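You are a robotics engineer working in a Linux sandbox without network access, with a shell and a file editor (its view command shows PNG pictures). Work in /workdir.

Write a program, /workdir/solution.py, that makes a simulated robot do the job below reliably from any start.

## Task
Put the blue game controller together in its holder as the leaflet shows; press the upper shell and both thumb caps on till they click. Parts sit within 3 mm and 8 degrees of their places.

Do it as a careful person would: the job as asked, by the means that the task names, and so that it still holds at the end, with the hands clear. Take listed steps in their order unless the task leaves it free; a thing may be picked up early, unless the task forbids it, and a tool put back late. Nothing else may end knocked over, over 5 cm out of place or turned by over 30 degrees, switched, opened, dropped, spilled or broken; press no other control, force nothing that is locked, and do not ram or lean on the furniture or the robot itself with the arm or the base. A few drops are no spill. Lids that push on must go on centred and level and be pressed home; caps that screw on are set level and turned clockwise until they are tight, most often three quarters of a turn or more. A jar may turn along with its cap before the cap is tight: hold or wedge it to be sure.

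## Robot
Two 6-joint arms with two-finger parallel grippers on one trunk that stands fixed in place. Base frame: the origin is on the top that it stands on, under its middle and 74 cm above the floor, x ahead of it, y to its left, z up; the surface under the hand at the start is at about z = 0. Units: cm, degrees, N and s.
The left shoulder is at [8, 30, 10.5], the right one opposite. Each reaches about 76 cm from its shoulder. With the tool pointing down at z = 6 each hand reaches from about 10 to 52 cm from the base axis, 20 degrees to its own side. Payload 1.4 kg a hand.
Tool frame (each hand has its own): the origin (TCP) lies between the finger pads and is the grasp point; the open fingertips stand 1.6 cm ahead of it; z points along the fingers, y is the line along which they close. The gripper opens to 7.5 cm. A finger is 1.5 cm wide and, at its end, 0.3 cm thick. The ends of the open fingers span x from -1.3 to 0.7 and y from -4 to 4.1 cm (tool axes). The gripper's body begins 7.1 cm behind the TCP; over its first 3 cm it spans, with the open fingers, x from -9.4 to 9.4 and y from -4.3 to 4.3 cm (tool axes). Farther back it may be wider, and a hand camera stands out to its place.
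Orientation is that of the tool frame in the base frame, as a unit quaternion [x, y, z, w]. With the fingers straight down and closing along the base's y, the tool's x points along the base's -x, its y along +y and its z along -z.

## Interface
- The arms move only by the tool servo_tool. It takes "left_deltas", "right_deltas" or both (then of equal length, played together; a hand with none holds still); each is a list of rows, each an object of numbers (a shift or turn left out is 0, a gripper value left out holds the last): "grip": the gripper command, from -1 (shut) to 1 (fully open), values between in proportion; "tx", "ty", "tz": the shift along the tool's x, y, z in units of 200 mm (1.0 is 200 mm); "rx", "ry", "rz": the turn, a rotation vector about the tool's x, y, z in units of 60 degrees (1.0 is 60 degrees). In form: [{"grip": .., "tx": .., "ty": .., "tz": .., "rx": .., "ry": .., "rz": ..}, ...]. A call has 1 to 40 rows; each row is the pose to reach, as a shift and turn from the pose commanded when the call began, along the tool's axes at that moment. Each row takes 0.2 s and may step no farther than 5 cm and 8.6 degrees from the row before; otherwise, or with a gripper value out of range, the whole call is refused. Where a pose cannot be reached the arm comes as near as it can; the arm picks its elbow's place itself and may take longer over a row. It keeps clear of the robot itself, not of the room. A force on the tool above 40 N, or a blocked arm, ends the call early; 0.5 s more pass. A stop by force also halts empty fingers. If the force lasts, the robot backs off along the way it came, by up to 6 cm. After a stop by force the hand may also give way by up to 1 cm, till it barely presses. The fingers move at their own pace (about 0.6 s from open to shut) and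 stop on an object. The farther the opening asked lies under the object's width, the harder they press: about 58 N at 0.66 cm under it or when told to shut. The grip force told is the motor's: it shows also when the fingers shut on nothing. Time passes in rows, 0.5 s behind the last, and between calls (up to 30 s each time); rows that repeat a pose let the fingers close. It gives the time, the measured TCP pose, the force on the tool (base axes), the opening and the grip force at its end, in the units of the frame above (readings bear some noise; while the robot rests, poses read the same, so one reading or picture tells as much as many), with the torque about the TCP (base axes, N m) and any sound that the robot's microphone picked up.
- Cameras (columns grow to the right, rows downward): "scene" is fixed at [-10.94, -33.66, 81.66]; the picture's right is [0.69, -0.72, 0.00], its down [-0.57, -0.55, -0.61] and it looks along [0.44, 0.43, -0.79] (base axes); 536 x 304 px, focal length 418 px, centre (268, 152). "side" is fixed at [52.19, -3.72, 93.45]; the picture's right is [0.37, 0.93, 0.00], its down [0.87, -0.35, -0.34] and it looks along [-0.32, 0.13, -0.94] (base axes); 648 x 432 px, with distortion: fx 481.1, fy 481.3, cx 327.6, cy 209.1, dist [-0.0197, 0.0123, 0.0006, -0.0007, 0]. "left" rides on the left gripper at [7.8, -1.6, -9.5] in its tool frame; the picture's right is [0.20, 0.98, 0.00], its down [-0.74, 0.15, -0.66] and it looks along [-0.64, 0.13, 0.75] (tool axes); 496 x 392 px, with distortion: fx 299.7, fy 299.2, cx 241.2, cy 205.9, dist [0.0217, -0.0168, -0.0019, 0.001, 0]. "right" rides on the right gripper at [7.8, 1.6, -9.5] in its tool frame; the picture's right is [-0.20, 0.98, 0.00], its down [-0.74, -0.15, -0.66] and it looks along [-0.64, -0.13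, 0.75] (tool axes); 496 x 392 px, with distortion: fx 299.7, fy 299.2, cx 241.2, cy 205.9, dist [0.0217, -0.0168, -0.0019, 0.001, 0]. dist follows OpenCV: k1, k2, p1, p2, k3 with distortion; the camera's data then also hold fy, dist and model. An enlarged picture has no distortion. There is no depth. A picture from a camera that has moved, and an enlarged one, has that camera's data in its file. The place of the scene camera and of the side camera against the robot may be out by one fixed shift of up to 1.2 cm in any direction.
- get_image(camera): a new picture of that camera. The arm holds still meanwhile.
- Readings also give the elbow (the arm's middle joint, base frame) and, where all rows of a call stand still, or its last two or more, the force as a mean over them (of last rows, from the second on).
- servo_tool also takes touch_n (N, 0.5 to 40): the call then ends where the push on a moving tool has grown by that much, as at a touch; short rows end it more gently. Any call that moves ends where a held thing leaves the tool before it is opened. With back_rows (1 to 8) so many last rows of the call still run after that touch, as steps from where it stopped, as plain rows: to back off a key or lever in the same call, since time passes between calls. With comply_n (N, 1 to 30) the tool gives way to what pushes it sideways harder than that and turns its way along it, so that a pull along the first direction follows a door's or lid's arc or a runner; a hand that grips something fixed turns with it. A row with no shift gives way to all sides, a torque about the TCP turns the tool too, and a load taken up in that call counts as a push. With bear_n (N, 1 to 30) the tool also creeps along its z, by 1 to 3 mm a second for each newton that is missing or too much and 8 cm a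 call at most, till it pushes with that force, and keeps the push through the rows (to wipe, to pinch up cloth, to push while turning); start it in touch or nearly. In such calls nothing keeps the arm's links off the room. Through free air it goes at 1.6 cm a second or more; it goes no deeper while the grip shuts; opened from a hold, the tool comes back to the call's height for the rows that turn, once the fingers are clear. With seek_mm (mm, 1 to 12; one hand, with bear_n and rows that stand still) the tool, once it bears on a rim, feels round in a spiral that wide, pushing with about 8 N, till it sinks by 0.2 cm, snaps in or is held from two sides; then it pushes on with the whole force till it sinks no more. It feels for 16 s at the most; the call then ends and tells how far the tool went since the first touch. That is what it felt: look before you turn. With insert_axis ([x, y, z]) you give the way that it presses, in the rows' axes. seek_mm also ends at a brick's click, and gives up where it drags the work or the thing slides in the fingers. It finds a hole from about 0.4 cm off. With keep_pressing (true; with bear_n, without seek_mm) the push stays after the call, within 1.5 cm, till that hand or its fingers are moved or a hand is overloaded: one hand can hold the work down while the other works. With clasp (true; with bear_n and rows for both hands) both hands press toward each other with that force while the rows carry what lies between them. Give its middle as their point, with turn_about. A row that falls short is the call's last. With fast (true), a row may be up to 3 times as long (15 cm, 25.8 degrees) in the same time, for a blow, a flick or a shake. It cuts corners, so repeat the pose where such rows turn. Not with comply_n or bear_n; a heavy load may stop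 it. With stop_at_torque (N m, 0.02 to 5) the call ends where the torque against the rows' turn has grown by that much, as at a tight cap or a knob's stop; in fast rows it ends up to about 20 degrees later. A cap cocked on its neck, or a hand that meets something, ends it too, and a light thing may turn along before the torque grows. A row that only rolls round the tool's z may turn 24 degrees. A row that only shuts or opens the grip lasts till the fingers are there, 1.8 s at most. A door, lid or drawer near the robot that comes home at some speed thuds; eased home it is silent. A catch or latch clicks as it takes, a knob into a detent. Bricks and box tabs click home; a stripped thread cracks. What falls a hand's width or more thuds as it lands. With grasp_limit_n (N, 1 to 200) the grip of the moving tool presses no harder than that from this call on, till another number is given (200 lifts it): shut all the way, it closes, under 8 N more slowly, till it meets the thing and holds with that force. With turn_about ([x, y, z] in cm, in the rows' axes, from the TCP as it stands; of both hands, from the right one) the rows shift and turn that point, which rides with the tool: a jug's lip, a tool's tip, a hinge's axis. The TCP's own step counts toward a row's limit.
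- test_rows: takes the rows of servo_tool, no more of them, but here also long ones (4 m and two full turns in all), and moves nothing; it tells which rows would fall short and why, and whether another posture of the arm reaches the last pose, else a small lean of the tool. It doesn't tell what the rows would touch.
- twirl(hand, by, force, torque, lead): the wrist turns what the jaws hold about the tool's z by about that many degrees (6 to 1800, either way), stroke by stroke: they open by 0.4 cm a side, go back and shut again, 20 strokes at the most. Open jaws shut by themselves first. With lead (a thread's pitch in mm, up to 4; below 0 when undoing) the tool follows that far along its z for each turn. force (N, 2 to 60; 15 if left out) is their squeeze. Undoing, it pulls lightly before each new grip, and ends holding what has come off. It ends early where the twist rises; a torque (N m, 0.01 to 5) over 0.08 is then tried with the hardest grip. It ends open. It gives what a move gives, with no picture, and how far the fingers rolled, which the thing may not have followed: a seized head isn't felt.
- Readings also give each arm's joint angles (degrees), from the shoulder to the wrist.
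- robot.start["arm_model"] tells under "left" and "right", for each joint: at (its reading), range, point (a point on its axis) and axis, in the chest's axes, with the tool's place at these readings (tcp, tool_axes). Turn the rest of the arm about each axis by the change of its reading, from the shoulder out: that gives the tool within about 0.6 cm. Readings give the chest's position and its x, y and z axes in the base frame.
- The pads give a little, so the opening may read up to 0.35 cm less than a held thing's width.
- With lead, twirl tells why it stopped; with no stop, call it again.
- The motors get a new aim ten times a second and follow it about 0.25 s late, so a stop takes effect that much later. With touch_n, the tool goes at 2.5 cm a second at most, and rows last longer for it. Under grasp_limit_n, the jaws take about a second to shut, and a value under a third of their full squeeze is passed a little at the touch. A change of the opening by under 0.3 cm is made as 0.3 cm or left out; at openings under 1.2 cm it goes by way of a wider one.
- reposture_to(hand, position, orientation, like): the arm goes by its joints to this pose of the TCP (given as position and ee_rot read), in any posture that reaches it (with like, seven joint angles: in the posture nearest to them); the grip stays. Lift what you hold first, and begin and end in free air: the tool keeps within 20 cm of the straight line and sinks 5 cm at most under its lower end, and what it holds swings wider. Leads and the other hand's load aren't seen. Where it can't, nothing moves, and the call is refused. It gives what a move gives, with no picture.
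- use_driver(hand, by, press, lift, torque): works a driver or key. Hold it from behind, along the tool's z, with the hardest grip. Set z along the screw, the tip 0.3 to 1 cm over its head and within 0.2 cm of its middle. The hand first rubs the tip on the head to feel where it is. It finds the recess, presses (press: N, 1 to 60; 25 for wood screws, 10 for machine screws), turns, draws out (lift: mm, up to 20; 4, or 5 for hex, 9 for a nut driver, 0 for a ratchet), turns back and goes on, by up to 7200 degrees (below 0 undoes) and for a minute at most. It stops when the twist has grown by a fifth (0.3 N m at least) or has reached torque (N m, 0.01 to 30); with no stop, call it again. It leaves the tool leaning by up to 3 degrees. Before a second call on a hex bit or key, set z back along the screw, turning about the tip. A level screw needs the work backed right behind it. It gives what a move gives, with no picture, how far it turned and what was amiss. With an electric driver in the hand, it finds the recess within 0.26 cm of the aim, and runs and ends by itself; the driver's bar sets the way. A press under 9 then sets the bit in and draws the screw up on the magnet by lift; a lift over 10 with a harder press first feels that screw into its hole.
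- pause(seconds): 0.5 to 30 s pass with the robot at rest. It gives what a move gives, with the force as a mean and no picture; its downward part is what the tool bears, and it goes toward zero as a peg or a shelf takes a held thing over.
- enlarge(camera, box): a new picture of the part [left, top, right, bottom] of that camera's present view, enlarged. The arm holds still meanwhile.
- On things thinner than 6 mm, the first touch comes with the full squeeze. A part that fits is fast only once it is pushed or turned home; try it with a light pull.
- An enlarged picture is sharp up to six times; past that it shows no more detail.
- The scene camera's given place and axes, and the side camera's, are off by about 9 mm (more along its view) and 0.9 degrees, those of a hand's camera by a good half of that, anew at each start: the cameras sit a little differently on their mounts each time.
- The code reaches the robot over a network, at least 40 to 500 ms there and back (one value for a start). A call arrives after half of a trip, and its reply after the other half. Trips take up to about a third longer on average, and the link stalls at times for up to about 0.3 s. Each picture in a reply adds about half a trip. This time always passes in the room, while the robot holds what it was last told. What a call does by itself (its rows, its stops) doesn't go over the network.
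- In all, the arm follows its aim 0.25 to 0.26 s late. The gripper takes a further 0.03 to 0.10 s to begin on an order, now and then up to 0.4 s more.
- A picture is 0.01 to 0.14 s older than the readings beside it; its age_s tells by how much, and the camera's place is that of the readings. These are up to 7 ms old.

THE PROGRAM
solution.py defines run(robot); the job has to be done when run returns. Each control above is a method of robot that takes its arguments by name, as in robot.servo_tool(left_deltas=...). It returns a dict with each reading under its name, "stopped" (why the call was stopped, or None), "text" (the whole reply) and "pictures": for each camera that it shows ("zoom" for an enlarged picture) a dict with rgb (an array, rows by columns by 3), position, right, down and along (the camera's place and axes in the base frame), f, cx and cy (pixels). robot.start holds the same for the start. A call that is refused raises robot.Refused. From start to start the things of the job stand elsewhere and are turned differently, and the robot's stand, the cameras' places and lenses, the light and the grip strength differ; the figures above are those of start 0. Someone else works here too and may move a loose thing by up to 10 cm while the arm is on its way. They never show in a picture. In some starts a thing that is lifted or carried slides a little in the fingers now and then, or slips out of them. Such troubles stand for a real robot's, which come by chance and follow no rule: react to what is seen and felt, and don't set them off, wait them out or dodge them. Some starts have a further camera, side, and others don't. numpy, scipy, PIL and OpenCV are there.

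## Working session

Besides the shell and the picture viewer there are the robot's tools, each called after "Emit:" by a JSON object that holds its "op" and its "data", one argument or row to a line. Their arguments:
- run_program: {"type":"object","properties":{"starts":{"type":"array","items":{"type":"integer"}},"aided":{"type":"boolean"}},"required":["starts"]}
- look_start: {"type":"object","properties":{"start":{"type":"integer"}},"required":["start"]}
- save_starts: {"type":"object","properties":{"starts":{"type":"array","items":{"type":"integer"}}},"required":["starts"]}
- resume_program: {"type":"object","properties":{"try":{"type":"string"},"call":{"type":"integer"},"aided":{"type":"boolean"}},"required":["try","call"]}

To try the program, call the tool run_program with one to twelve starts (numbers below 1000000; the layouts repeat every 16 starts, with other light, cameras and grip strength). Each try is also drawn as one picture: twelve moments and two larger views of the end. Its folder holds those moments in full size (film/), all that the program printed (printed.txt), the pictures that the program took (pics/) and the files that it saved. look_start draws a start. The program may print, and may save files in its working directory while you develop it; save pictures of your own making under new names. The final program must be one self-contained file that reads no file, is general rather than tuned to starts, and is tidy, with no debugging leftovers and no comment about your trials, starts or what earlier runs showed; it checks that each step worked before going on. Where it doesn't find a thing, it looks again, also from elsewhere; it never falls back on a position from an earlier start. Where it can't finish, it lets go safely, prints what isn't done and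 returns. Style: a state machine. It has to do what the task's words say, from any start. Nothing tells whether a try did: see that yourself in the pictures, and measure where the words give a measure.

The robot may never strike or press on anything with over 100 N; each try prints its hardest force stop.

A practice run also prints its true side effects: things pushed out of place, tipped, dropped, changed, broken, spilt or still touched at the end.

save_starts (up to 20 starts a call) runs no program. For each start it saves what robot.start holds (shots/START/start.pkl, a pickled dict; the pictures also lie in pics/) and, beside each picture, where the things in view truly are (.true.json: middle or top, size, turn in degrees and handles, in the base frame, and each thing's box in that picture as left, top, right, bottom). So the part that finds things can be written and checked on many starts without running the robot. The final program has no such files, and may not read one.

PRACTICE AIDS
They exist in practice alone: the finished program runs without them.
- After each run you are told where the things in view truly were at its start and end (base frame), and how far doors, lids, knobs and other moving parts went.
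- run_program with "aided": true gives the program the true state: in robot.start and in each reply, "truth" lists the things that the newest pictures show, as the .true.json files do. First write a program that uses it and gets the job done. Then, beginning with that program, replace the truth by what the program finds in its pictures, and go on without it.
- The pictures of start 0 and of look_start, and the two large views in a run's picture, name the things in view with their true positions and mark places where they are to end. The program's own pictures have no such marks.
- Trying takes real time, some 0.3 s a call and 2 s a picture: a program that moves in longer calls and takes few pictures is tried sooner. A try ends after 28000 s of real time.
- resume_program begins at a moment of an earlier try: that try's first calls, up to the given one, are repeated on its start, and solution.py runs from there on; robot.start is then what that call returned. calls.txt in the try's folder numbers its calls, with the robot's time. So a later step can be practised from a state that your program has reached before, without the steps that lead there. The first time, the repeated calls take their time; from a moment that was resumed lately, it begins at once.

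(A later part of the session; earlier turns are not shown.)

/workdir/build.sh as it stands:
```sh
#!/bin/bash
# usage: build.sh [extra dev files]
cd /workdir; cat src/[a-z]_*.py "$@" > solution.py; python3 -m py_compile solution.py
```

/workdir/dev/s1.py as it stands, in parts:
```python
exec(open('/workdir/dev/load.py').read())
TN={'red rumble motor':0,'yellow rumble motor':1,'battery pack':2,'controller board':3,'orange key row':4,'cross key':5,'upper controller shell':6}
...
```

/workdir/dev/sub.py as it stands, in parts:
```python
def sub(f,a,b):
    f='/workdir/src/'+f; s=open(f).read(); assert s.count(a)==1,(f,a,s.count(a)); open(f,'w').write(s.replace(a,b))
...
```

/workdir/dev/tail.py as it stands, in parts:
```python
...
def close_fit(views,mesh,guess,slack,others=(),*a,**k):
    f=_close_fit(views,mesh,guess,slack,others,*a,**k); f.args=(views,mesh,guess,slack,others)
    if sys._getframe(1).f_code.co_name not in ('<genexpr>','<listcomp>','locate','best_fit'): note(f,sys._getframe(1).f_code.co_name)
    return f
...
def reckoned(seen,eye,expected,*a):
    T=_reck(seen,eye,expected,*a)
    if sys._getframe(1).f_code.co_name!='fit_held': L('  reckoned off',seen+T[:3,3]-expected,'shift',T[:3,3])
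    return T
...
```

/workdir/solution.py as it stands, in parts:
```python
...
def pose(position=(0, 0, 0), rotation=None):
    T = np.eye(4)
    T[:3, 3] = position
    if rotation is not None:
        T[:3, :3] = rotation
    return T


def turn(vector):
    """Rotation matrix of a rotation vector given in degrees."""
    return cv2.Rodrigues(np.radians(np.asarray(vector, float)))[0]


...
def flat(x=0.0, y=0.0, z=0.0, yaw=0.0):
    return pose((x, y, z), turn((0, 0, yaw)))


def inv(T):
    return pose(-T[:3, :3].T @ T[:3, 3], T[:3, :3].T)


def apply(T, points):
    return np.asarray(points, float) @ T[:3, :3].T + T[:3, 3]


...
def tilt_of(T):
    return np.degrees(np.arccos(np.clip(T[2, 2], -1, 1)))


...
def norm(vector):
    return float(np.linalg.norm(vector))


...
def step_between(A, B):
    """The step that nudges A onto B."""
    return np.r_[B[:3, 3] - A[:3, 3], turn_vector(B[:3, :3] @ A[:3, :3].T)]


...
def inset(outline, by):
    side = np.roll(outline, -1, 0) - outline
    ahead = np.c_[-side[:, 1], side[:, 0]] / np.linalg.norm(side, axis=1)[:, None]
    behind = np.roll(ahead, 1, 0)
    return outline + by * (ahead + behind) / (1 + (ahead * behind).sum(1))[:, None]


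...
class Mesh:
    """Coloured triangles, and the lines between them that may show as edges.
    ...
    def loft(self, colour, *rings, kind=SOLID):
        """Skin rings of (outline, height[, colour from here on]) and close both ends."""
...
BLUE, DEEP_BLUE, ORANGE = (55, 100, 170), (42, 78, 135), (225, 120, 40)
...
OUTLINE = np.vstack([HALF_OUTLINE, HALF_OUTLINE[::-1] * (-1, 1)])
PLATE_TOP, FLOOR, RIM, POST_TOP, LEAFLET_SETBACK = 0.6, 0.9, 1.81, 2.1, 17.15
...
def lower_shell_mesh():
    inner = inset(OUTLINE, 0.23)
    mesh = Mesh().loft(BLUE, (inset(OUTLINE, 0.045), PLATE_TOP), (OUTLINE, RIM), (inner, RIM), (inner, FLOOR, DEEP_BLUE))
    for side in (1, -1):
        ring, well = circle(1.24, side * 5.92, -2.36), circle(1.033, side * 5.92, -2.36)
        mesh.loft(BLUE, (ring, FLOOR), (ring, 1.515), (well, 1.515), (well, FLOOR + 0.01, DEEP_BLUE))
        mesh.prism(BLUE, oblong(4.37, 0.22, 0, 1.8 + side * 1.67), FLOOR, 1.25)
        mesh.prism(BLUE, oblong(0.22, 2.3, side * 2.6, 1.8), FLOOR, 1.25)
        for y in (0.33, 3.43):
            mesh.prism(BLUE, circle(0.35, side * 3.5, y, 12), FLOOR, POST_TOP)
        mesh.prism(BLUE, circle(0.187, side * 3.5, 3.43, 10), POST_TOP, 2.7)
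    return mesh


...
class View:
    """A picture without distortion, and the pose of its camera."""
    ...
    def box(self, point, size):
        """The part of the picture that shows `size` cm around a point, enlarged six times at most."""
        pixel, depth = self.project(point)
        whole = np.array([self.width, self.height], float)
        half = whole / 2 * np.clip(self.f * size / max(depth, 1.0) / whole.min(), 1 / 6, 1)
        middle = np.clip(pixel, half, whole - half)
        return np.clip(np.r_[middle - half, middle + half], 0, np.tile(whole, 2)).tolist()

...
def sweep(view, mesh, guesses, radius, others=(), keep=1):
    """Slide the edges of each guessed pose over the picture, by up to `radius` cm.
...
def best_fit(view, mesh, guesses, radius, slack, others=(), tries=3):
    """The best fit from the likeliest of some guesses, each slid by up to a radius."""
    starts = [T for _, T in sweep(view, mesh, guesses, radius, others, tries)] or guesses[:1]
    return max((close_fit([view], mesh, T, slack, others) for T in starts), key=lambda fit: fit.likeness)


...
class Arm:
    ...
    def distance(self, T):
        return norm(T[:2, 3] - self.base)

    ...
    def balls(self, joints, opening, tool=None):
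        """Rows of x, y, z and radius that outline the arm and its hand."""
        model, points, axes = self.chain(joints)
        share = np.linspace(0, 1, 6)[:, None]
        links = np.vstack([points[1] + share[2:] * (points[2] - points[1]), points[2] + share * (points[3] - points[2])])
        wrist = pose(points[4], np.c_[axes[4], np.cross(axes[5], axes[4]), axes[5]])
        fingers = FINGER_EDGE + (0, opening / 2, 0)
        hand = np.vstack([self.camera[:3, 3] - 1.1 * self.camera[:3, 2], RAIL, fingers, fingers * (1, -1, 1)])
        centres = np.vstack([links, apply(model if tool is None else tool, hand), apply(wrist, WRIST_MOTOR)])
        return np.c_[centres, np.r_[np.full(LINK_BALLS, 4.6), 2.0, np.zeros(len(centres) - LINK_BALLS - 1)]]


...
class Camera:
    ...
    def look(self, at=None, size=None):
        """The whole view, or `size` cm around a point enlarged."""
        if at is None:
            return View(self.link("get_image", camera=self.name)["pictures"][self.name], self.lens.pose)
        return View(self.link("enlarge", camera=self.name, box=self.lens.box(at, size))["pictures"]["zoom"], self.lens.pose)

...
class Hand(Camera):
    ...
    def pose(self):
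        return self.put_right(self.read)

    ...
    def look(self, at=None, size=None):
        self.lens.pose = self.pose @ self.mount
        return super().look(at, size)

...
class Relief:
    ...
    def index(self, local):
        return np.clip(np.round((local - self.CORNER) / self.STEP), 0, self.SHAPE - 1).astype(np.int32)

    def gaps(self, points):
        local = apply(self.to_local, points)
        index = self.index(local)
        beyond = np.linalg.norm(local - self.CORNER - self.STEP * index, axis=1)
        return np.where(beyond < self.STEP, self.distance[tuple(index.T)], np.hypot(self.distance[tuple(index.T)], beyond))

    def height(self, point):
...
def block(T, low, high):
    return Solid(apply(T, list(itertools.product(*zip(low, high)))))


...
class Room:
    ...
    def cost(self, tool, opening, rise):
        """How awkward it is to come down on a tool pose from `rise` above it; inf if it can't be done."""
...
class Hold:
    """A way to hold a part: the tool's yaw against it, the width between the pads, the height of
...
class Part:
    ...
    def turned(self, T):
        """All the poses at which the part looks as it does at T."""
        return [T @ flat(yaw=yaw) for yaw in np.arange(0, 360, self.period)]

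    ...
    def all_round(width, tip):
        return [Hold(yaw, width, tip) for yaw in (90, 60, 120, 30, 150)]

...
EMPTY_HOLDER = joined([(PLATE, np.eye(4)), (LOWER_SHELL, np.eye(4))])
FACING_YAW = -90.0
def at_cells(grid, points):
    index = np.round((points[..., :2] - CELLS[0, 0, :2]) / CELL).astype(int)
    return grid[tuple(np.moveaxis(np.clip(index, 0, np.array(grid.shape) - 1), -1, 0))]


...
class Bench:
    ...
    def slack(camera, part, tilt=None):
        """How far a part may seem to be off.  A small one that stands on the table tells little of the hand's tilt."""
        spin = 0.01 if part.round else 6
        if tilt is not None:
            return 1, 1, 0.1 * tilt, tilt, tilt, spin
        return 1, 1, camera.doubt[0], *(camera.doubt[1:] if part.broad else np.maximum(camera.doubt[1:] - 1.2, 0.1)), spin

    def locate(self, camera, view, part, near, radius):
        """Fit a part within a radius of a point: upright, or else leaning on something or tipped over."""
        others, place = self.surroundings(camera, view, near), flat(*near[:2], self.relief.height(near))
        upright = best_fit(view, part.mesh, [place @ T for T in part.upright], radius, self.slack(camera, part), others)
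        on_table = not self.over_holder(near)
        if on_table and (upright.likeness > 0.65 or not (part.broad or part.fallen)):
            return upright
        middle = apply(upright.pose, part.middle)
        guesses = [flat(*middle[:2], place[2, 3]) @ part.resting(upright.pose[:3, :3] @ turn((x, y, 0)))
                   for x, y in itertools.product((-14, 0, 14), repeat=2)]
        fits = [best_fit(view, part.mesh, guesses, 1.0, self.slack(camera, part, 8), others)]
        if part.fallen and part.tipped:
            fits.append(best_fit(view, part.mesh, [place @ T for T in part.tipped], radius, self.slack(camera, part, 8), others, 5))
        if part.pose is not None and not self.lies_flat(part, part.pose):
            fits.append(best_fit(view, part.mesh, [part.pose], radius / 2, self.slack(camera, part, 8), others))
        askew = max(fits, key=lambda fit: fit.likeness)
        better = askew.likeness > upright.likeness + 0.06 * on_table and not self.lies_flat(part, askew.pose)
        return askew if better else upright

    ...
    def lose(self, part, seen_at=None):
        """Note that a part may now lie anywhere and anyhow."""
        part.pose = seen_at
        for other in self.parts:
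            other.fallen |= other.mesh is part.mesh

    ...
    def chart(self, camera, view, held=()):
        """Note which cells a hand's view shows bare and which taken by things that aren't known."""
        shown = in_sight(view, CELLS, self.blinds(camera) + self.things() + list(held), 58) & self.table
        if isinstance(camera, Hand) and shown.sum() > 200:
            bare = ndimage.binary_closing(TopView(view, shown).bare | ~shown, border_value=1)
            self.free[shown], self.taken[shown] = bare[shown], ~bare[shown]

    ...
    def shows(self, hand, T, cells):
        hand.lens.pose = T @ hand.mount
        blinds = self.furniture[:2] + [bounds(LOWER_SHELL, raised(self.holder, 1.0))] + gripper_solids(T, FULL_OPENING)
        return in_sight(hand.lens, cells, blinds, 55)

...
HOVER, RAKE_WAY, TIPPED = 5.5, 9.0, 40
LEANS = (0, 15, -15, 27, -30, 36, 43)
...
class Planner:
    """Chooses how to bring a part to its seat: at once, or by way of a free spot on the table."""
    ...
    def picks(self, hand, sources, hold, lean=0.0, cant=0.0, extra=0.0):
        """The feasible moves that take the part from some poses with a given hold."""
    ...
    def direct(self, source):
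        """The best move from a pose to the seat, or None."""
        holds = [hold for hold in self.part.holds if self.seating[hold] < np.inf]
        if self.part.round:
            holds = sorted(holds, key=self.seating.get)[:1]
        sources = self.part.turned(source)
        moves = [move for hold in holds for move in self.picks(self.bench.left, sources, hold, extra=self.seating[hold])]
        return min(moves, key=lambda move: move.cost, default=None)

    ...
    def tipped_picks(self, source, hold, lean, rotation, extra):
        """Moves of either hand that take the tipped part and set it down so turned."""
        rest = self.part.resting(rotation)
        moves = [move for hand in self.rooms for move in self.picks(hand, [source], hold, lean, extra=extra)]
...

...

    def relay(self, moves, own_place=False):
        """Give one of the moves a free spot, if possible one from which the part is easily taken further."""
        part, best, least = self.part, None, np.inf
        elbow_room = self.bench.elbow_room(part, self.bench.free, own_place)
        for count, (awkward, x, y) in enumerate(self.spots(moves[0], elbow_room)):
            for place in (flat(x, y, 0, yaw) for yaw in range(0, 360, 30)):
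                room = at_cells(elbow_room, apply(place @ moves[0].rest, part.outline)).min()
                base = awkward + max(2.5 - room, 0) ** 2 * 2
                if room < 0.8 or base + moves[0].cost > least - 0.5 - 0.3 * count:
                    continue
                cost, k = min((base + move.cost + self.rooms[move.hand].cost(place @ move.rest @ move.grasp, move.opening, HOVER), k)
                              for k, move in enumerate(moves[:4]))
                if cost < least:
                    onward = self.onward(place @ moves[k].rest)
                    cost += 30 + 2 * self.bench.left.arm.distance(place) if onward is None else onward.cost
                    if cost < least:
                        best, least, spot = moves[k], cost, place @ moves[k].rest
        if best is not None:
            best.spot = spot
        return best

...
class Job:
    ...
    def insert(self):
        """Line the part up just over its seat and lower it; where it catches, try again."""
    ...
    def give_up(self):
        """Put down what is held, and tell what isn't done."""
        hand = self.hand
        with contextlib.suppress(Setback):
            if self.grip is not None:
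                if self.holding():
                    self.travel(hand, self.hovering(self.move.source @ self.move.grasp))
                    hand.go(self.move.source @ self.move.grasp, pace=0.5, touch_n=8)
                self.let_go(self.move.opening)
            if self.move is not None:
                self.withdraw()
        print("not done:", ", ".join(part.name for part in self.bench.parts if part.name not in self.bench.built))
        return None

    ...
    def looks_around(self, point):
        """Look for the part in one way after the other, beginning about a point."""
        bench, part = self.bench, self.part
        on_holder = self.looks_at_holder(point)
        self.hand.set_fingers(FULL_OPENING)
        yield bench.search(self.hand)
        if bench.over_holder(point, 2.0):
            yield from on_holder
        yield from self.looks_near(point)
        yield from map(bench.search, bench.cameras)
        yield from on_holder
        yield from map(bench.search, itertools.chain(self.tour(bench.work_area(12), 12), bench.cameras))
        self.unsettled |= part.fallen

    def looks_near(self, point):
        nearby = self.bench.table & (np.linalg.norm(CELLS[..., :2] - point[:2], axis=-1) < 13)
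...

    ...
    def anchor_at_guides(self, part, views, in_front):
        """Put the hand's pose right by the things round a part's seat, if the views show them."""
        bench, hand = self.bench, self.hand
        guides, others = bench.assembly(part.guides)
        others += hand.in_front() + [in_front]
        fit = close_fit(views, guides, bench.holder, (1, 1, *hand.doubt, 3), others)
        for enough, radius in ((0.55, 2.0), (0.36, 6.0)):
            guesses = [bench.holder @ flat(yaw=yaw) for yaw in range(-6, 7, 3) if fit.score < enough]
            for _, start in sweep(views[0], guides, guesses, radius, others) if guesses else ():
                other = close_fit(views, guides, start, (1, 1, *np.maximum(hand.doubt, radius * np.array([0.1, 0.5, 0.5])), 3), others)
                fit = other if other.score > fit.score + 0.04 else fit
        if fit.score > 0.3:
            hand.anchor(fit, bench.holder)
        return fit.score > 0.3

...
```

```bash
cd /workdir && cat dev/sub.py; awk 'length>120{print FILENAME":"FNR": "$0}' src/*.py
```

```text
def sub(f,a,b):
    f='/workdir/src/'+f; s=open(f).read(); assert s.count(a)==1,(f,a,s.count(a)); open(f,'w').write(s.replace(a,b))
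A,M,C,F,E,R,G,B,P,J='a_head.py b_mesh.py c_models.py d_fit.py e_arm.py f_room.py g_parts.py h_bench.py i_plan.py j_job.py'.split()
src/c_models.py:34:     mesh = Mesh().loft(BLUE, (inset(OUTLINE, 0.045), PLATE_TOP), (OUTLINE, RIM), (inner, RIM), (inner, FLOOR, DEEP_BLUE))
src/e_arm.py:96:         links = np.vstack([points[1] + share[2:] * (points[2] - points[1]), points[2] + share * (points[3] - points[2])])
src/e_arm.py:138:         return View(self.link("enlarge", camera=self.name, box=self.lens.box(at, size))["pictures"]["zoom"], self.lens.pose)
src/f_room.py:44:         return np.where(beyond < self.STEP, self.distance[tuple(index.T)], np.hypot(self.distance[tuple(index.T)], beyond))
src/g_parts.py:115:         return Part(name, mesh, 15, (90, 180), "warm", (0.7, 16), flat(x, -2.36, FLOOR), 0.62, shell, all_round(1.98, 1.1))
src/g_parts.py:134:         Part("cross key", cross_key_mesh(), 90, (98, 180), "light", (1.5, 16), board @ flat(0, -0.8, 0.255), 0.33, ("board",),
src/h_bench.py:79:         fits = [best_fit(camera.look(middle, 28), EMPTY_HOLDER, [flat(*middle[:2], 0, FACING_YAW + yaw) for yaw in range(-30, 31, 5)],
src/h_bench.py:173:         return 1, 1, camera.doubt[0], *(camera.doubt[1:] if part.broad else np.maximum(camera.doubt[1:] - 1.2, 0.1)), spin
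src/h_bench.py:187:             fits.append(best_fit(view, part.mesh, [place @ T for T in part.tipped], radius, self.slack(camera, part, 8), others, 5))
src/h_bench.py:324:         """The cells within reach on which parts may lie: in front of the robot, from the side wall to the next station."""
src/i_plan.py:65:         moves = [move for hold in holds for move in self.picks(self.bench.left, sources, hold, extra=self.seating[hold])]
src/i_plan.py:97:                 moves += self.tipped_picks(source, hold, lean, way[:3, :3], max(tilt_of(way) - aim, 0) / 1.5 + (lean / 30) ** 2)
src/i_plan.py:112:         for hand, yaw, lean, offside in itertools.product(self.rooms, range(0, 360, 10), (15, 27, 36, 43), (0, 0.7, -0.7)):
src/i_plan.py:153:                 cost, k = min((base + move.cost + self.rooms[move.hand].cost(place @ move.rest @ move.grasp, move.opening, HOVER), k)
src/j_job.py:190:             bench.chart(hand, hand.look(), [block(hand.pose @ self.grip, part.mesh.points.min(0), part.mesh.points.max(0))])
src/j_job.py:191:             if at_cells(bench.taken, apply(move.spot, part.outline)).mean() < 0.1 or not Planner(bench, part).relay([move]):
src/j_job.py:463:                 other = close_fit(views, guides, start, (1, 1, *np.maximum(hand.doubt, radius * np.array([0.1, 0.5, 0.5])), 3), others)
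src/j_job.py:488:         miss = step_between(seat, reckoned(seen, view.pose[:3, 3], expected, (0.06, 0.06, 0.3), part.depth_doubt) @ fit.pose)
src/j_job.py:526:         """See how the part sits in the fingers, if it shows.  `shift` is how far it may have slid since the last look."""
src/j_job.py:532:             swung = [pose(pivot, turn(hand.pose[:3, 1] * angle)) @ pose(-pivot) @ expected for angle in range(-30, 31, 5)]
src/j_job.py:538:         self.grip = inv(hand.pose) @ reckoned(apply(fit.pose, pinch), views[0].pose[:3, 3], pivot, shift, part.depth_doubt) @ fit.pose
```

```bash
cd /workdir && cat > /tmp/ed.py <<'E'
import sys; sys.path.insert(0,'/workdir/dev')
from sub import *
sub(C,'''    mesh = Mesh().loft(BLUE, (inset(OUTLINE, 0.045), PLATE_TOP), (OUTLINE, RIM), (inner, RIM), (inner, FLOOR, DEEP_BLUE))
''','''    mesh = Mesh().loft(BLUE, (foot, PLATE_TOP), (OUTLINE, RIM), (inner, RIM), (inner, FLOOR, DEEP_BLUE))
''')
sub(C,'    inner = inset(OUTLINE, 0.23)\n','    foot, inner = inset(OUTLINE, 0.045), inset(OUTLINE, 0.23)\n')
sub(E,'''        share = np.linspace(0, 1, 6)[:, None]
        links = np.vstack([points[1] + share[2:] * (points[2] - points[1]), points[2] + share * (points[3] - points[2])])
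''','''        links = np.vstack([np.linspace(points[1], points[2], 6)[2:], np.linspace(points[2], points[3], 6)])
''')
sub(E,'''        return View(self.link("enlarge", camera=self.name, box=self.lens.box(at, size))["pictures"]["zoom"], self.lens.pose)
''','''        reply = self.link("enlarge", camera=self.name, box=self.lens.box(at, size))
        return View(reply["pictures"]["zoom"], self.lens.pose)
''')
sub(R,'''        beyond = np.linalg.norm(local - self.CORNER - self.STEP * index, axis=1)
        return np.where(beyond < self.STEP, self.distance[tuple(index.T)], np.hypot(self.distance[tuple(index.T)], beyond))
''','''        within, beyond = self.distance[tuple(index.T)], np.linalg.norm(local - self.CORNER - self.STEP * index, axis=1)
        return np.where(beyond < self.STEP, within, np.hypot(within, beyond))
''')
sub(G,'''flat(x, -2.36, FLOOR), 0.62, shell, all_round(1.98, 1.1))''','''flat(x, -2.36, FLOOR), 0.62, shell,
                    all_round(1.98, 1.1))''')
sub(G,'''board @ flat(0, -0.8, 0.255), 0.33, ("board",),
             [Hold(90, 2.2, 0.85)]''','''board @ flat(0, -0.8, 0.255), 0.33,
             ("board",), [Hold(90, 2.2, 0.85)]''')
sub(B,'''        fits = [best_fit(camera.look(middle, 28), EMPTY_HOLDER, [flat(*middle[:2], 0, FACING_YAW + yaw) for yaw in range(-30, 31, 5)],
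''','''        yaws = FACING_YAW + np.arange(-30, 31, 5)
        fits = [best_fit(camera.look(middle, 28), EMPTY_HOLDER, [flat(*middle[:2], 0, yaw) for yaw in yaws],
''')
sub(B,'''        return 1, 1, camera.doubt[0], *(camera.doubt[1:] if part.broad else np.maximum(camera.doubt[1:] - 1.2, 0.1)), spin
''','''        tilts = camera.doubt[1:] if part.broad else np.maximum(camera.doubt[1:] - 1.2, 0.1)
        return 1, 1, camera.doubt[0], *tilts, spin
''')
sub(B,'''        fits = [best_fit(view, part.mesh, guesses, 1.0, self.slack(camera, part, 8), others)]
''','''        slack = self.slack(camera, part, 8)
        fits = [best_fit(view, part.mesh, guesses, 1.0, slack, others)]
''')
sub(B,'''for T in part.tipped], radius, self.slack(camera, part, 8), others, 5))''','''for T in part.tipped], radius, slack, others, 5))''')
sub(B,'''[part.pose], radius / 2, self.slack(camera, part, 8), others))''','''[part.pose], radius / 2, slack, others))''')
sub(B,'''"""The cells within reach on which parts may lie: in front of the robot, from the side wall to the next station."""''','''"""The cells within reach on which parts may lie: ahead of the robot, from the wall to the next station."""''')
sub(P,'''        sources = self.part.turned(source)
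        moves = [move for hold in holds for move in self.picks(self.bench.left, sources, hold, extra=self.seating[hold])]
''','''        hand, sources = self.bench.left, self.part.turned(source)
        moves = [move for hold in holds for move in self.picks(hand, sources, hold, extra=self.seating[hold])]
''')
sub(P,'''                moves += self.tipped_picks(source, hold, lean, way[:3, :3], max(tilt_of(way) - aim, 0) / 1.5 + (lean / 30) ** 2)
''','''                awkward = max(tilt_of(way) - aim, 0) / 1.5 + (lean / 30) ** 2
                moves += self.tipped_picks(source, hold, lean, way[:3, :3], awkward)
''')
sub(P,'''        for hand, yaw, lean, offside in itertools.product(self.rooms, range(0, 360, 10), (15, 27, 36, 43), (0, 0.7, -0.7)):
''','''        leans = [lean for lean in LEANS if lean > 0]
        for hand, yaw, lean, offside in itertools.product(self.rooms, range(0, 360, 10), leans, (0, 0.7, -0.7)):
''')
sub(P,'''                cost, k = min((base + move.cost + self.rooms[move.hand].cost(place @ move.rest @ move.grasp, move.opening, HOVER), k)
                              for k, move in enumerate(moves[:4]))
''','''                cost, k = min((base + self.cost_to(move, place), k) for k, move in enumerate(moves[:4]))
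''')
sub(P,'''    def relay(self, moves, own_place=False):
''','''    def cost_to(self, move, place):
        """The cost of a move that sets the part down at a place."""
        return move.cost + self.rooms[move.hand].cost(place @ move.rest @ move.grasp, move.opening, HOVER)

    def relay(self, moves, own_place=False):
''')
sub(J,'''            bench.chart(hand, hand.look(), [block(hand.pose @ self.grip, part.mesh.points.min(0), part.mesh.points.max(0))])
            if at_cells(bench.taken, apply(move.spot, part.outline)).mean() < 0.1 or not Planner(bench, part).relay([move]):
''','''            held = block(hand.pose @ self.grip, part.mesh.points.min(0), part.mesh.points.max(0))
            bench.chart(hand, hand.look(), [held])
            free = at_cells(bench.taken, apply(move.spot, part.outline)).mean() < 0.1
            if free or not Planner(bench, part).relay([move]):
''')
sub(J,'''        for enough, radius in ((0.55, 2.0), (0.36, 6.0)):
            guesses = [bench.holder @ flat(yaw=yaw) for yaw in range(-6, 7, 3) if fit.score < enough]
            for _, start in sweep(views[0], guides, guesses, radius, others) if guesses else ():
                other = close_fit(views, guides, start, (1, 1, *np.maximum(hand.doubt, radius * np.array([0.1, 0.5, 0.5])), 3), others)
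                fit = other if other.score > fit.score + 0.04 else fit
''','''        guesses = [bench.holder @ flat(yaw=yaw) for yaw in range(-6, 7, 3)]
        for enough, radius in ((0.55, 2.0), (0.36, 6.0)):
            if fit.score >= enough:
                break
            doubt = np.maximum(hand.doubt, radius * np.array([0.1, 0.5, 0.5]))
            for _, start in sweep(views[0], guides, guesses, radius, others):
                other = close_fit(views, guides, start, (1, 1, *doubt, 3), others)
                fit = other if other.score > fit.score + 0.04 else fit
''')
sub(J,'''        miss = step_between(seat, reckoned(seen, view.pose[:3, 3], expected, (0.06, 0.06, 0.3), part.depth_doubt) @ fit.pose)
''','''        along_sight = reckoned(seen, view.pose[:3, 3], expected, (0.06, 0.06, 0.3), part.depth_doubt)
        miss = step_between(seat, along_sight @ fit.pose)
''')
sub(J,'''"""See how the part sits in the fingers, if it shows.  `shift` is how far it may have slid since the last look."""''','''"""See how the part sits in the fingers, if it shows.  It may have slid by `shift` since the last look."""''')
sub(J,'''            swung = [pose(pivot, turn(hand.pose[:3, 1] * angle)) @ pose(-pivot) @ expected for angle in range(-30, 31, 5)]
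''','''            swings = [pose(pivot, turn(hand.pose[:3, 1] * angle)) @ pose(-pivot) for angle in range(-30, 31, 5)]
            swung = [swing @ expected for swing in swings]
''')
sub(J,'''        self.grip = inv(hand.pose) @ reckoned(apply(fit.pose, pinch), views[0].pose[:3, 3], pivot, shift, part.depth_doubt) @ fit.pose
''','''        along_sight = reckoned(apply(fit.pose, pinch), views[0].pose[:3, 3], pivot, shift, part.depth_doubt)
        self.grip = inv(hand.pose) @ along_sight @ fit.pose
''')
sub(J,'''        yield from map(bench.search, bench.cameras)
        yield from on_holder
''','''        yield from map(bench.search, bench.cameras)
        if part.moves and not part.fallen:
            bench.lose(part)
            yield from self.looks_near(point)
        yield from on_holder
''')
sub(J,'''        """Look for the part in one way after the other, beginning about a point."""
''','''        """Look for the part in one way after the other, beginning about a point.  One that has gone
        from its place and doesn't show upright nearby may have tipped over."""
''')
sub(J,'''        hand = self.hand
        with contextlib.suppress(Setback):
            if self.grip''','''        hand = self.hand
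        with contextlib.suppress(Setback, ValueError):
            if self.grip''')
E
python3 /tmp/ed.py && awk 'length>120{print FILENAME":"FNR": "$0}' src/*.py; ./build.sh && python3 -m pyflakes solution.py 2>&1 | head; wc solution.py; cat dev/s1.py | head -40; grep -n "RESUME" dev/tail.py; cat /tmp/res.py; ls runs/048_start104/ck | tr '\n' ' '
```

```text
python3.13: No module named pyflakes
  2249  13234 113039 solution.py
exec(open('/workdir/dev/load.py').read())
TN={'red rumble motor':0,'yellow rumble motor':1,'battery pack':2,'controller board':3,'orange key row':4,'cross key':5,'upper controller shell':6}
def setup(st):
    job=Job(FakeRobot(st)); b=job.bench
    b.put_holder(flat(*HOLDER[st],0,-90)); caps=[7,8]
    for t in things(st):
        k=TN.get(t['name'],caps.pop(0) if t['name']=='thumb cap' and caps else None)
        if k is None: 
            c=np.array(t['centre']); loc=apply(inv(flat(*c[:2],0,t['yaw'])),CELLS)
            if t['size'][0]<22 and t['foot_top_z'][0]<2 and 'holder' not in t['name'] and 'lower' not in t['name']:
                b.taken|=(np.abs(loc[...,:2])<np.array(t['size'][:2])/2+0.2).all(-1)
            continue
        p=b.parts[k]; p.pose=flat(*t['centre'][:2],0,t['yaw'])@p.upright[0]
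        p.pose=raised(p.pose,t['foot_top_z'][0])
    b.free=~b.taken&b.table
    return job
if __name__=='__main__':
  for st in map(int,sys.argv[1:]):
    job=setup(st); b=job.bench
    for p in b.parts:
        if p.pose is None: print(st,p.name,'not listed'); continue
        t0=time.time(); m=Planner(b,p).choose(True)
        if m is None: print(st,p.name,'NO WAY',p.pose[:3,3]); continue
        t=m.source@m.grasp
        if m.spot is not None or m.pull is not None or m.cost>4: print(st,m.hand.name,m.part.name,f'cost {m.cost:.1f}',(m.hold.yaw,round(m.hold.width,2),np.round(m.hold.middle,1).tolist()),'open %.1f'%m.opening,'tool yaw %.0f tilt %.0f'%(yaw_of(t@inv(DOWN)),180-tilt_of(t)),'from',m.source[:3,3],'spot',None if m.spot is None else (m.spot[:2,3],round(yaw_of(m.spot))),'' if m.pull is None else m.pull,'%.1fs'%(time.time()-t0),'on it:',getattr(b.lying_on(p),'name',None))
        p.pose=None; b.set_built(p,True)
130:RESUME=None
134:        global RESUME
135:        if isinstance(RESUME,list): RESUME=min(RESUME,key=lambda r:abs(float(open(r[0]+'/calls.txt').readlines()[r[1]-1].split()[1])-robot.start['clock']))
136:        reply=robot.start; spy.start=pickle.load(open(RESUME[0]+'/start.pkl','rb')); pickle.dump(spy.start,open('start.pkl','wb'))
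137:        D.job=job=Job(spy); d=pickle.load(open(RESUME[0]+'/ck/%04d.pkl'%RESUME[1],'rb')); restore(job,d,reply)
138:        first=getattr(job,RESUME[2] if len(RESUME)>2 else d['state']); job.find_holder=lambda:first
R_='/workdir/runs/044_start'
RESUME=[(R_+'55',661,'review'),(R_+'51',119,'review'),(R_+'17',532,'review'),(R_+'54',464,'review')]
def _stop(s,n):
    if n in ('recover','give_up') and s.bench.holder is not None and s.part.setbacks<8:
        post(s); os.rename('post.jpg','post%04d.jpg'%D.calls)
    return s.part.setbacks>8
D.stop=_stop
0000.pkl 0008.pkl 0013.pkl 0046.pkl 0051.pkl 0060.pkl 0063.pkl 0067.pkl 0090.pkl 0094.pkl 0097.pkl 0102.pkl 0112.pkl 0115.pkl 0119.pkl 0136.pkl 0140.pkl 0143.pkl 0148.pkl 0155.pkl 0158.pkl 0162.pkl 0173.pkl 0177.pkl 0180.pkl 0185.pkl 0195.pkl 0198.pkl 0210.pkl 0215.pkl 0222.pkl 0225.pkl 0229.pkl 0243.pkl 0247.pkl 0250.pkl 0255.pkl 0262.pkl 0265.pkl 0269.pkl 0286.pkl 0290.pkl 0293.pkl 0298.pkl 0305.pkl 0308.pkl 0312.pkl 0337.pkl 0341.pkl 0344.pkl 0351.pkl 0360.pkl 0363.pkl 0374.pkl 0381.pkl 0391.pkl 0394.pkl 0398.pkl 0409.pkl 0413.pkl 0416.pkl 0438.pkl 0441.pkl 0446.pkl 0454.pkl 0457.pkl 0461.pkl 0475.pkl 0479.pkl 0482.pkl 0496.pkl 0499.pkl 0504.pkl 0506.pkl 0508.pkl 0518.pkl 0521.pkl 0606.pkl 0613.pkl 0616.pkl 0723.pkl 0750.pkl 0755.pkl 0762.pkl 0772.pkl 0775.pkl 0786.pkl 0793.pkl 0802.pkl 0805.pkl 0809.pkl 0823.pkl 0827.pkl 0830.pkl 0844.pkl 0847.pkl 
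```

```bash
cd /workdir && sed -i "s#^RESUME=.*#RESUME=[('/workdir/runs/048_start104',508),(R_+'17',532,'review'),(R_+'54',464,'review')]#" /tmp/res.py && ./build.sh dev/tail.py /tmp/res.py && echo ok
```

```text
ok
```

Emit:
{"op": "resume_program", "data": {
  "try": "048_start104",
  "call": 508
}}

```text
start 104: the program ran to its end; ended at 681 s after 135 calls; force stops 0; side effects: none; picture: runs/049_start104/film.png
truly, at the start (base frame, cm): red rumble motor middle [31.7, 0.2, 1.2], turned 5.0 degrees; yellow rumble motor middle [26.0, 32.3, 1.2], turned -80.0 degrees; battery pack middle [34.9, 25.9, 0.6], turned 16.0 degrees; controller board middle [15.0, 24.5, 1.1], turned 93.0 degrees; cross key middle [16.0, 6.4, 0.9], turned -84.0 degrees; orange key row middle [13.9, -9.3, 0.9], turned 161.0 degrees; upper controller shell middle [33.2, -17.4, 1.0], turned -5.0 degrees; thumb cap middle [45.5, 5.5, 0.9], turned -147.0 degrees; thumb cap middle [44.0, 11.3, 0.9], turned -25.0 degrees; small board rest middle [41.5, 31.0, 0.7], turned -90.0 degrees; keypad board middle [42.0, -35.0, 2.4], turned -90.0 degrees; key switch middle [28.2, -25.5, 0.8], turned -90.0 degrees; key switch middle [22.0, -25.5, 0.8], turned -90.0 degrees; lower controller shell middle [31.8, 12.0, 1.7], turned -90.0 degrees; keypad case middle [31.2, -50.0, 1.0], turned -90.0 degrees; leaflet middle [58.6, 12.0, 13.3], turned -90.0 degrees
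truly, at the end (base frame, cm): controller board middle [33.5, 12.0, 3.2], turned -90.0 degrees; cross key middle [32.6, 12.1, 3.2], turned -1.0 degrees; orange key row middle [34.9, 12.0, 3.2], turned 89.0 degrees; upper controller shell middle [31.7, 12.1, 2.8], turned -90.0 degrees; thumb cap middle [33.5, 17.0, 4.3], turned -42.0 degrees; thumb cap middle [33.4, 7.0, 4.3], turned -99.0 degrees; small board rest middle [41.5, 31.0, 0.7], turned -90.0 degrees; keypad board middle [42.0, -35.0, 2.4], turned -90.0 degrees; key switch middle [28.2, -25.5, 0.8], turned -90.0 degrees; lower controller shell middle [31.7, 12.1, 1.7], turned -90.0 degrees; key switch middle [22.0, -25.5, 0.8], turned -90.0 degrees; keypad case middle [31.2, -50.0, 1.0], turned -90.0 degrees; leaflet middle [58.6, 12.0, 13.3], turned -90.0 degrees; leaflet middle [58.6, -50.0, 13.3], turned -90.0 degrees; thumb cap rest middle [44.0, -5.0, 0.7], turned -90.0 degrees
right thumb cap: the right thumb cap isn't where it was seen
the controller is assembled
```

Emit:
{"op": "resume_program", "data": {
  "try": "044_start17",
  "call": 532
}}

```text
start 17: the program ran to its end; ended at 939 s after 261 calls; force stops 0; side effects: none; picture: runs/050_start17/film.png
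truly, at the start (base frame, cm): red rumble motor middle [28.3, 14.8, 1.2], turned -44.0 degrees; yellow rumble motor middle [32.1, 48.1, 1.2], turned 52.0 degrees; battery pack middle [23.5, 31.6, 0.6], turned -59.0 degrees; controller board middle [23.1, 46.5, 1.1], turned 66.0 degrees; cross key middle [39.4, 4.2, 0.9], turned -119.0 degrees; orange key row middle [27.8, -6.2, 0.9], turned 145.0 degrees; upper controller shell middle [19.5, 6.9, 1.0], turned -86.0 degrees; thumb cap middle [45.1, 13.2, 0.9], turned -7.0 degrees; thumb cap middle [48.4, 20.9, 0.9], turned -16.0 degrees; keypad board middle [47.0, -25.0, 2.4], turned -90.0 degrees; lower controller shell middle [36.8, 22.0, 1.7], turned -90.0 degrees; key switch middle [33.2, -25.5, 0.8], turned -90.0 degrees; long board rest middle [47.0, -25.0, 0.7], turned -90.0 degrees; keypad case middle [36.2, -40.0, 1.0], turned -90.0 degrees; key switch middle [32.8, -20.5, 0.8], turned -90.0 degrees; small board rest middle [46.5, 41.0, 0.7], turned -90.0 degrees
truly, at the end (base frame, cm): red rumble motor middle [34.3, 27.9, 2.1], turned -48.0 degrees; yellow rumble motor middle [34.3, 16.0, 2.1], turned -179.0 degrees; controller board middle [38.5, 21.9, 3.2], turned -90.0 degrees; cross key middle [37.7, 21.8, 3.2], turned -89.0 degrees; orange key row middle [39.9, 21.9, 3.2], turned 90.0 degrees; upper controller shell middle [36.8, 21.9, 2.8], turned -90.0 degrees; thumb cap middle [38.5, 26.9, 4.3], turned 126.0 degrees; thumb cap middle [38.5, 16.9, 4.3], turned 73.0 degrees; lower controller shell middle [36.8, 21.9, 1.7], turned -90.0 degrees; keypad board middle [47.0, -25.0, 2.4], turned -90.0 degrees; key switch middle [33.2, -25.5, 0.8], turned -90.0 degrees; long board rest middle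 [47.0, -25.0, 0.7], turned -90.0 degrees; keypad case middle [36.2, -40.0, 1.0], turned -90.0 degrees; key switch middle [32.8, -20.5, 0.8], turned -90.0 degrees; small board rest middle [46.5, 41.0, 0.7], turned -90.0 degrees; key switch middle [27.0, -25.5, 0.8], turned -90.0 degrees
the controller is assembled
```

Emit:
{"op": "resume_program", "data": {
  "try": "044_start54",
  "call": 464
}}

```text
start 54: the program ran to its end; ended at 1397 s after 639 calls; force stops 0; side effects: none; picture: runs/051_start54/film.png
truly, at the start (base frame, cm): red rumble motor middle [42.4, -2.8, 1.2], turned 23.0 degrees; yellow rumble motor middle [18.1, 19.4, 1.2], turned 71.0 degrees; battery pack middle [36.7, 25.6, 0.6], turned 65.0 degrees; controller board middle [21.2, 9.1, 1.1], turned 73.0 degrees; cross key middle [13.9, 7.4, 0.9], turned 14.0 degrees; orange key row middle [29.2, -12.9, 0.9], turned 34.0 degrees; upper controller shell middle [40.5, -13.9, 1.0], turned -94.0 degrees; thumb cap middle [27.0, -2.1, 0.9], turned 95.0 degrees; thumb cap middle [49.0, 16.3, 0.9], turned -34.0 degrees; small board rest middle [46.5, 31.0, 0.7], turned -90.0 degrees; key switch middle [32.8, -30.5, 0.8], turned -90.0 degrees; key switch middle [33.2, -25.5, 0.8], turned -90.0 degrees; keypad board middle [47.0, -35.0, 2.4], turned -90.0 degrees; key switch middle [33.2, -35.5, 0.8], turned -90.0 degrees; long board rest middle [47.0, -35.0, 0.7], turned -90.0 degrees; key switch middle [27.4, -30.5, 0.8], turned -90.0 degrees
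truly, at the end (base frame, cm): red rumble motor middle [34.4, 17.9, 2.1], turned -65.0 degrees; yellow rumble motor middle [34.4, 6.0, 2.1], turned 47.0 degrees; battery pack middle [38.6, 11.9, 1.5], turned 89.0 degrees; controller board middle [38.5, 11.9, 3.2], turned -89.0 degrees; cross key middle [37.7, 11.9, 3.2], turned 91.0 degrees; orange key row middle [39.9, 11.9, 3.2], turned 91.0 degrees; upper controller shell middle [36.8, 12.0, 2.8], turned -90.0 degrees; thumb cap middle [38.5, 16.9, 4.3], turned 125.0 degrees; thumb cap middle [38.6, 6.9, 4.3], turned 81.0 degrees; key switch middle [32.8, -30.5, 0.8], turned -90.0 degrees; small board rest middle [46.5, 31.0, 0.7], turned -90.0 degrees; key switch middle [33.2, -25.5, 0.8], turned -90.0 degrees; keypad board middle [47.0, -35.0, 2.4], turned -90.0 degrees; key switch middle [33.2, -35.5, 0.8], turned -90.0 degrees; long board rest middle [47.0, -35.0, 0.7], turned -90.0 degrees; key switch middle [27.4, -30.5, 0.8], turned -90.0 degrees
board: it has been knocked out of its place
board: stopped in row 7 (left hand): the held thing left the tool; the commanded pose is now the measured one
board: slipped out of the fingers
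key row: the holder doesn't show as it should
board: it has been knocked out of its place
the controller is assembled
```

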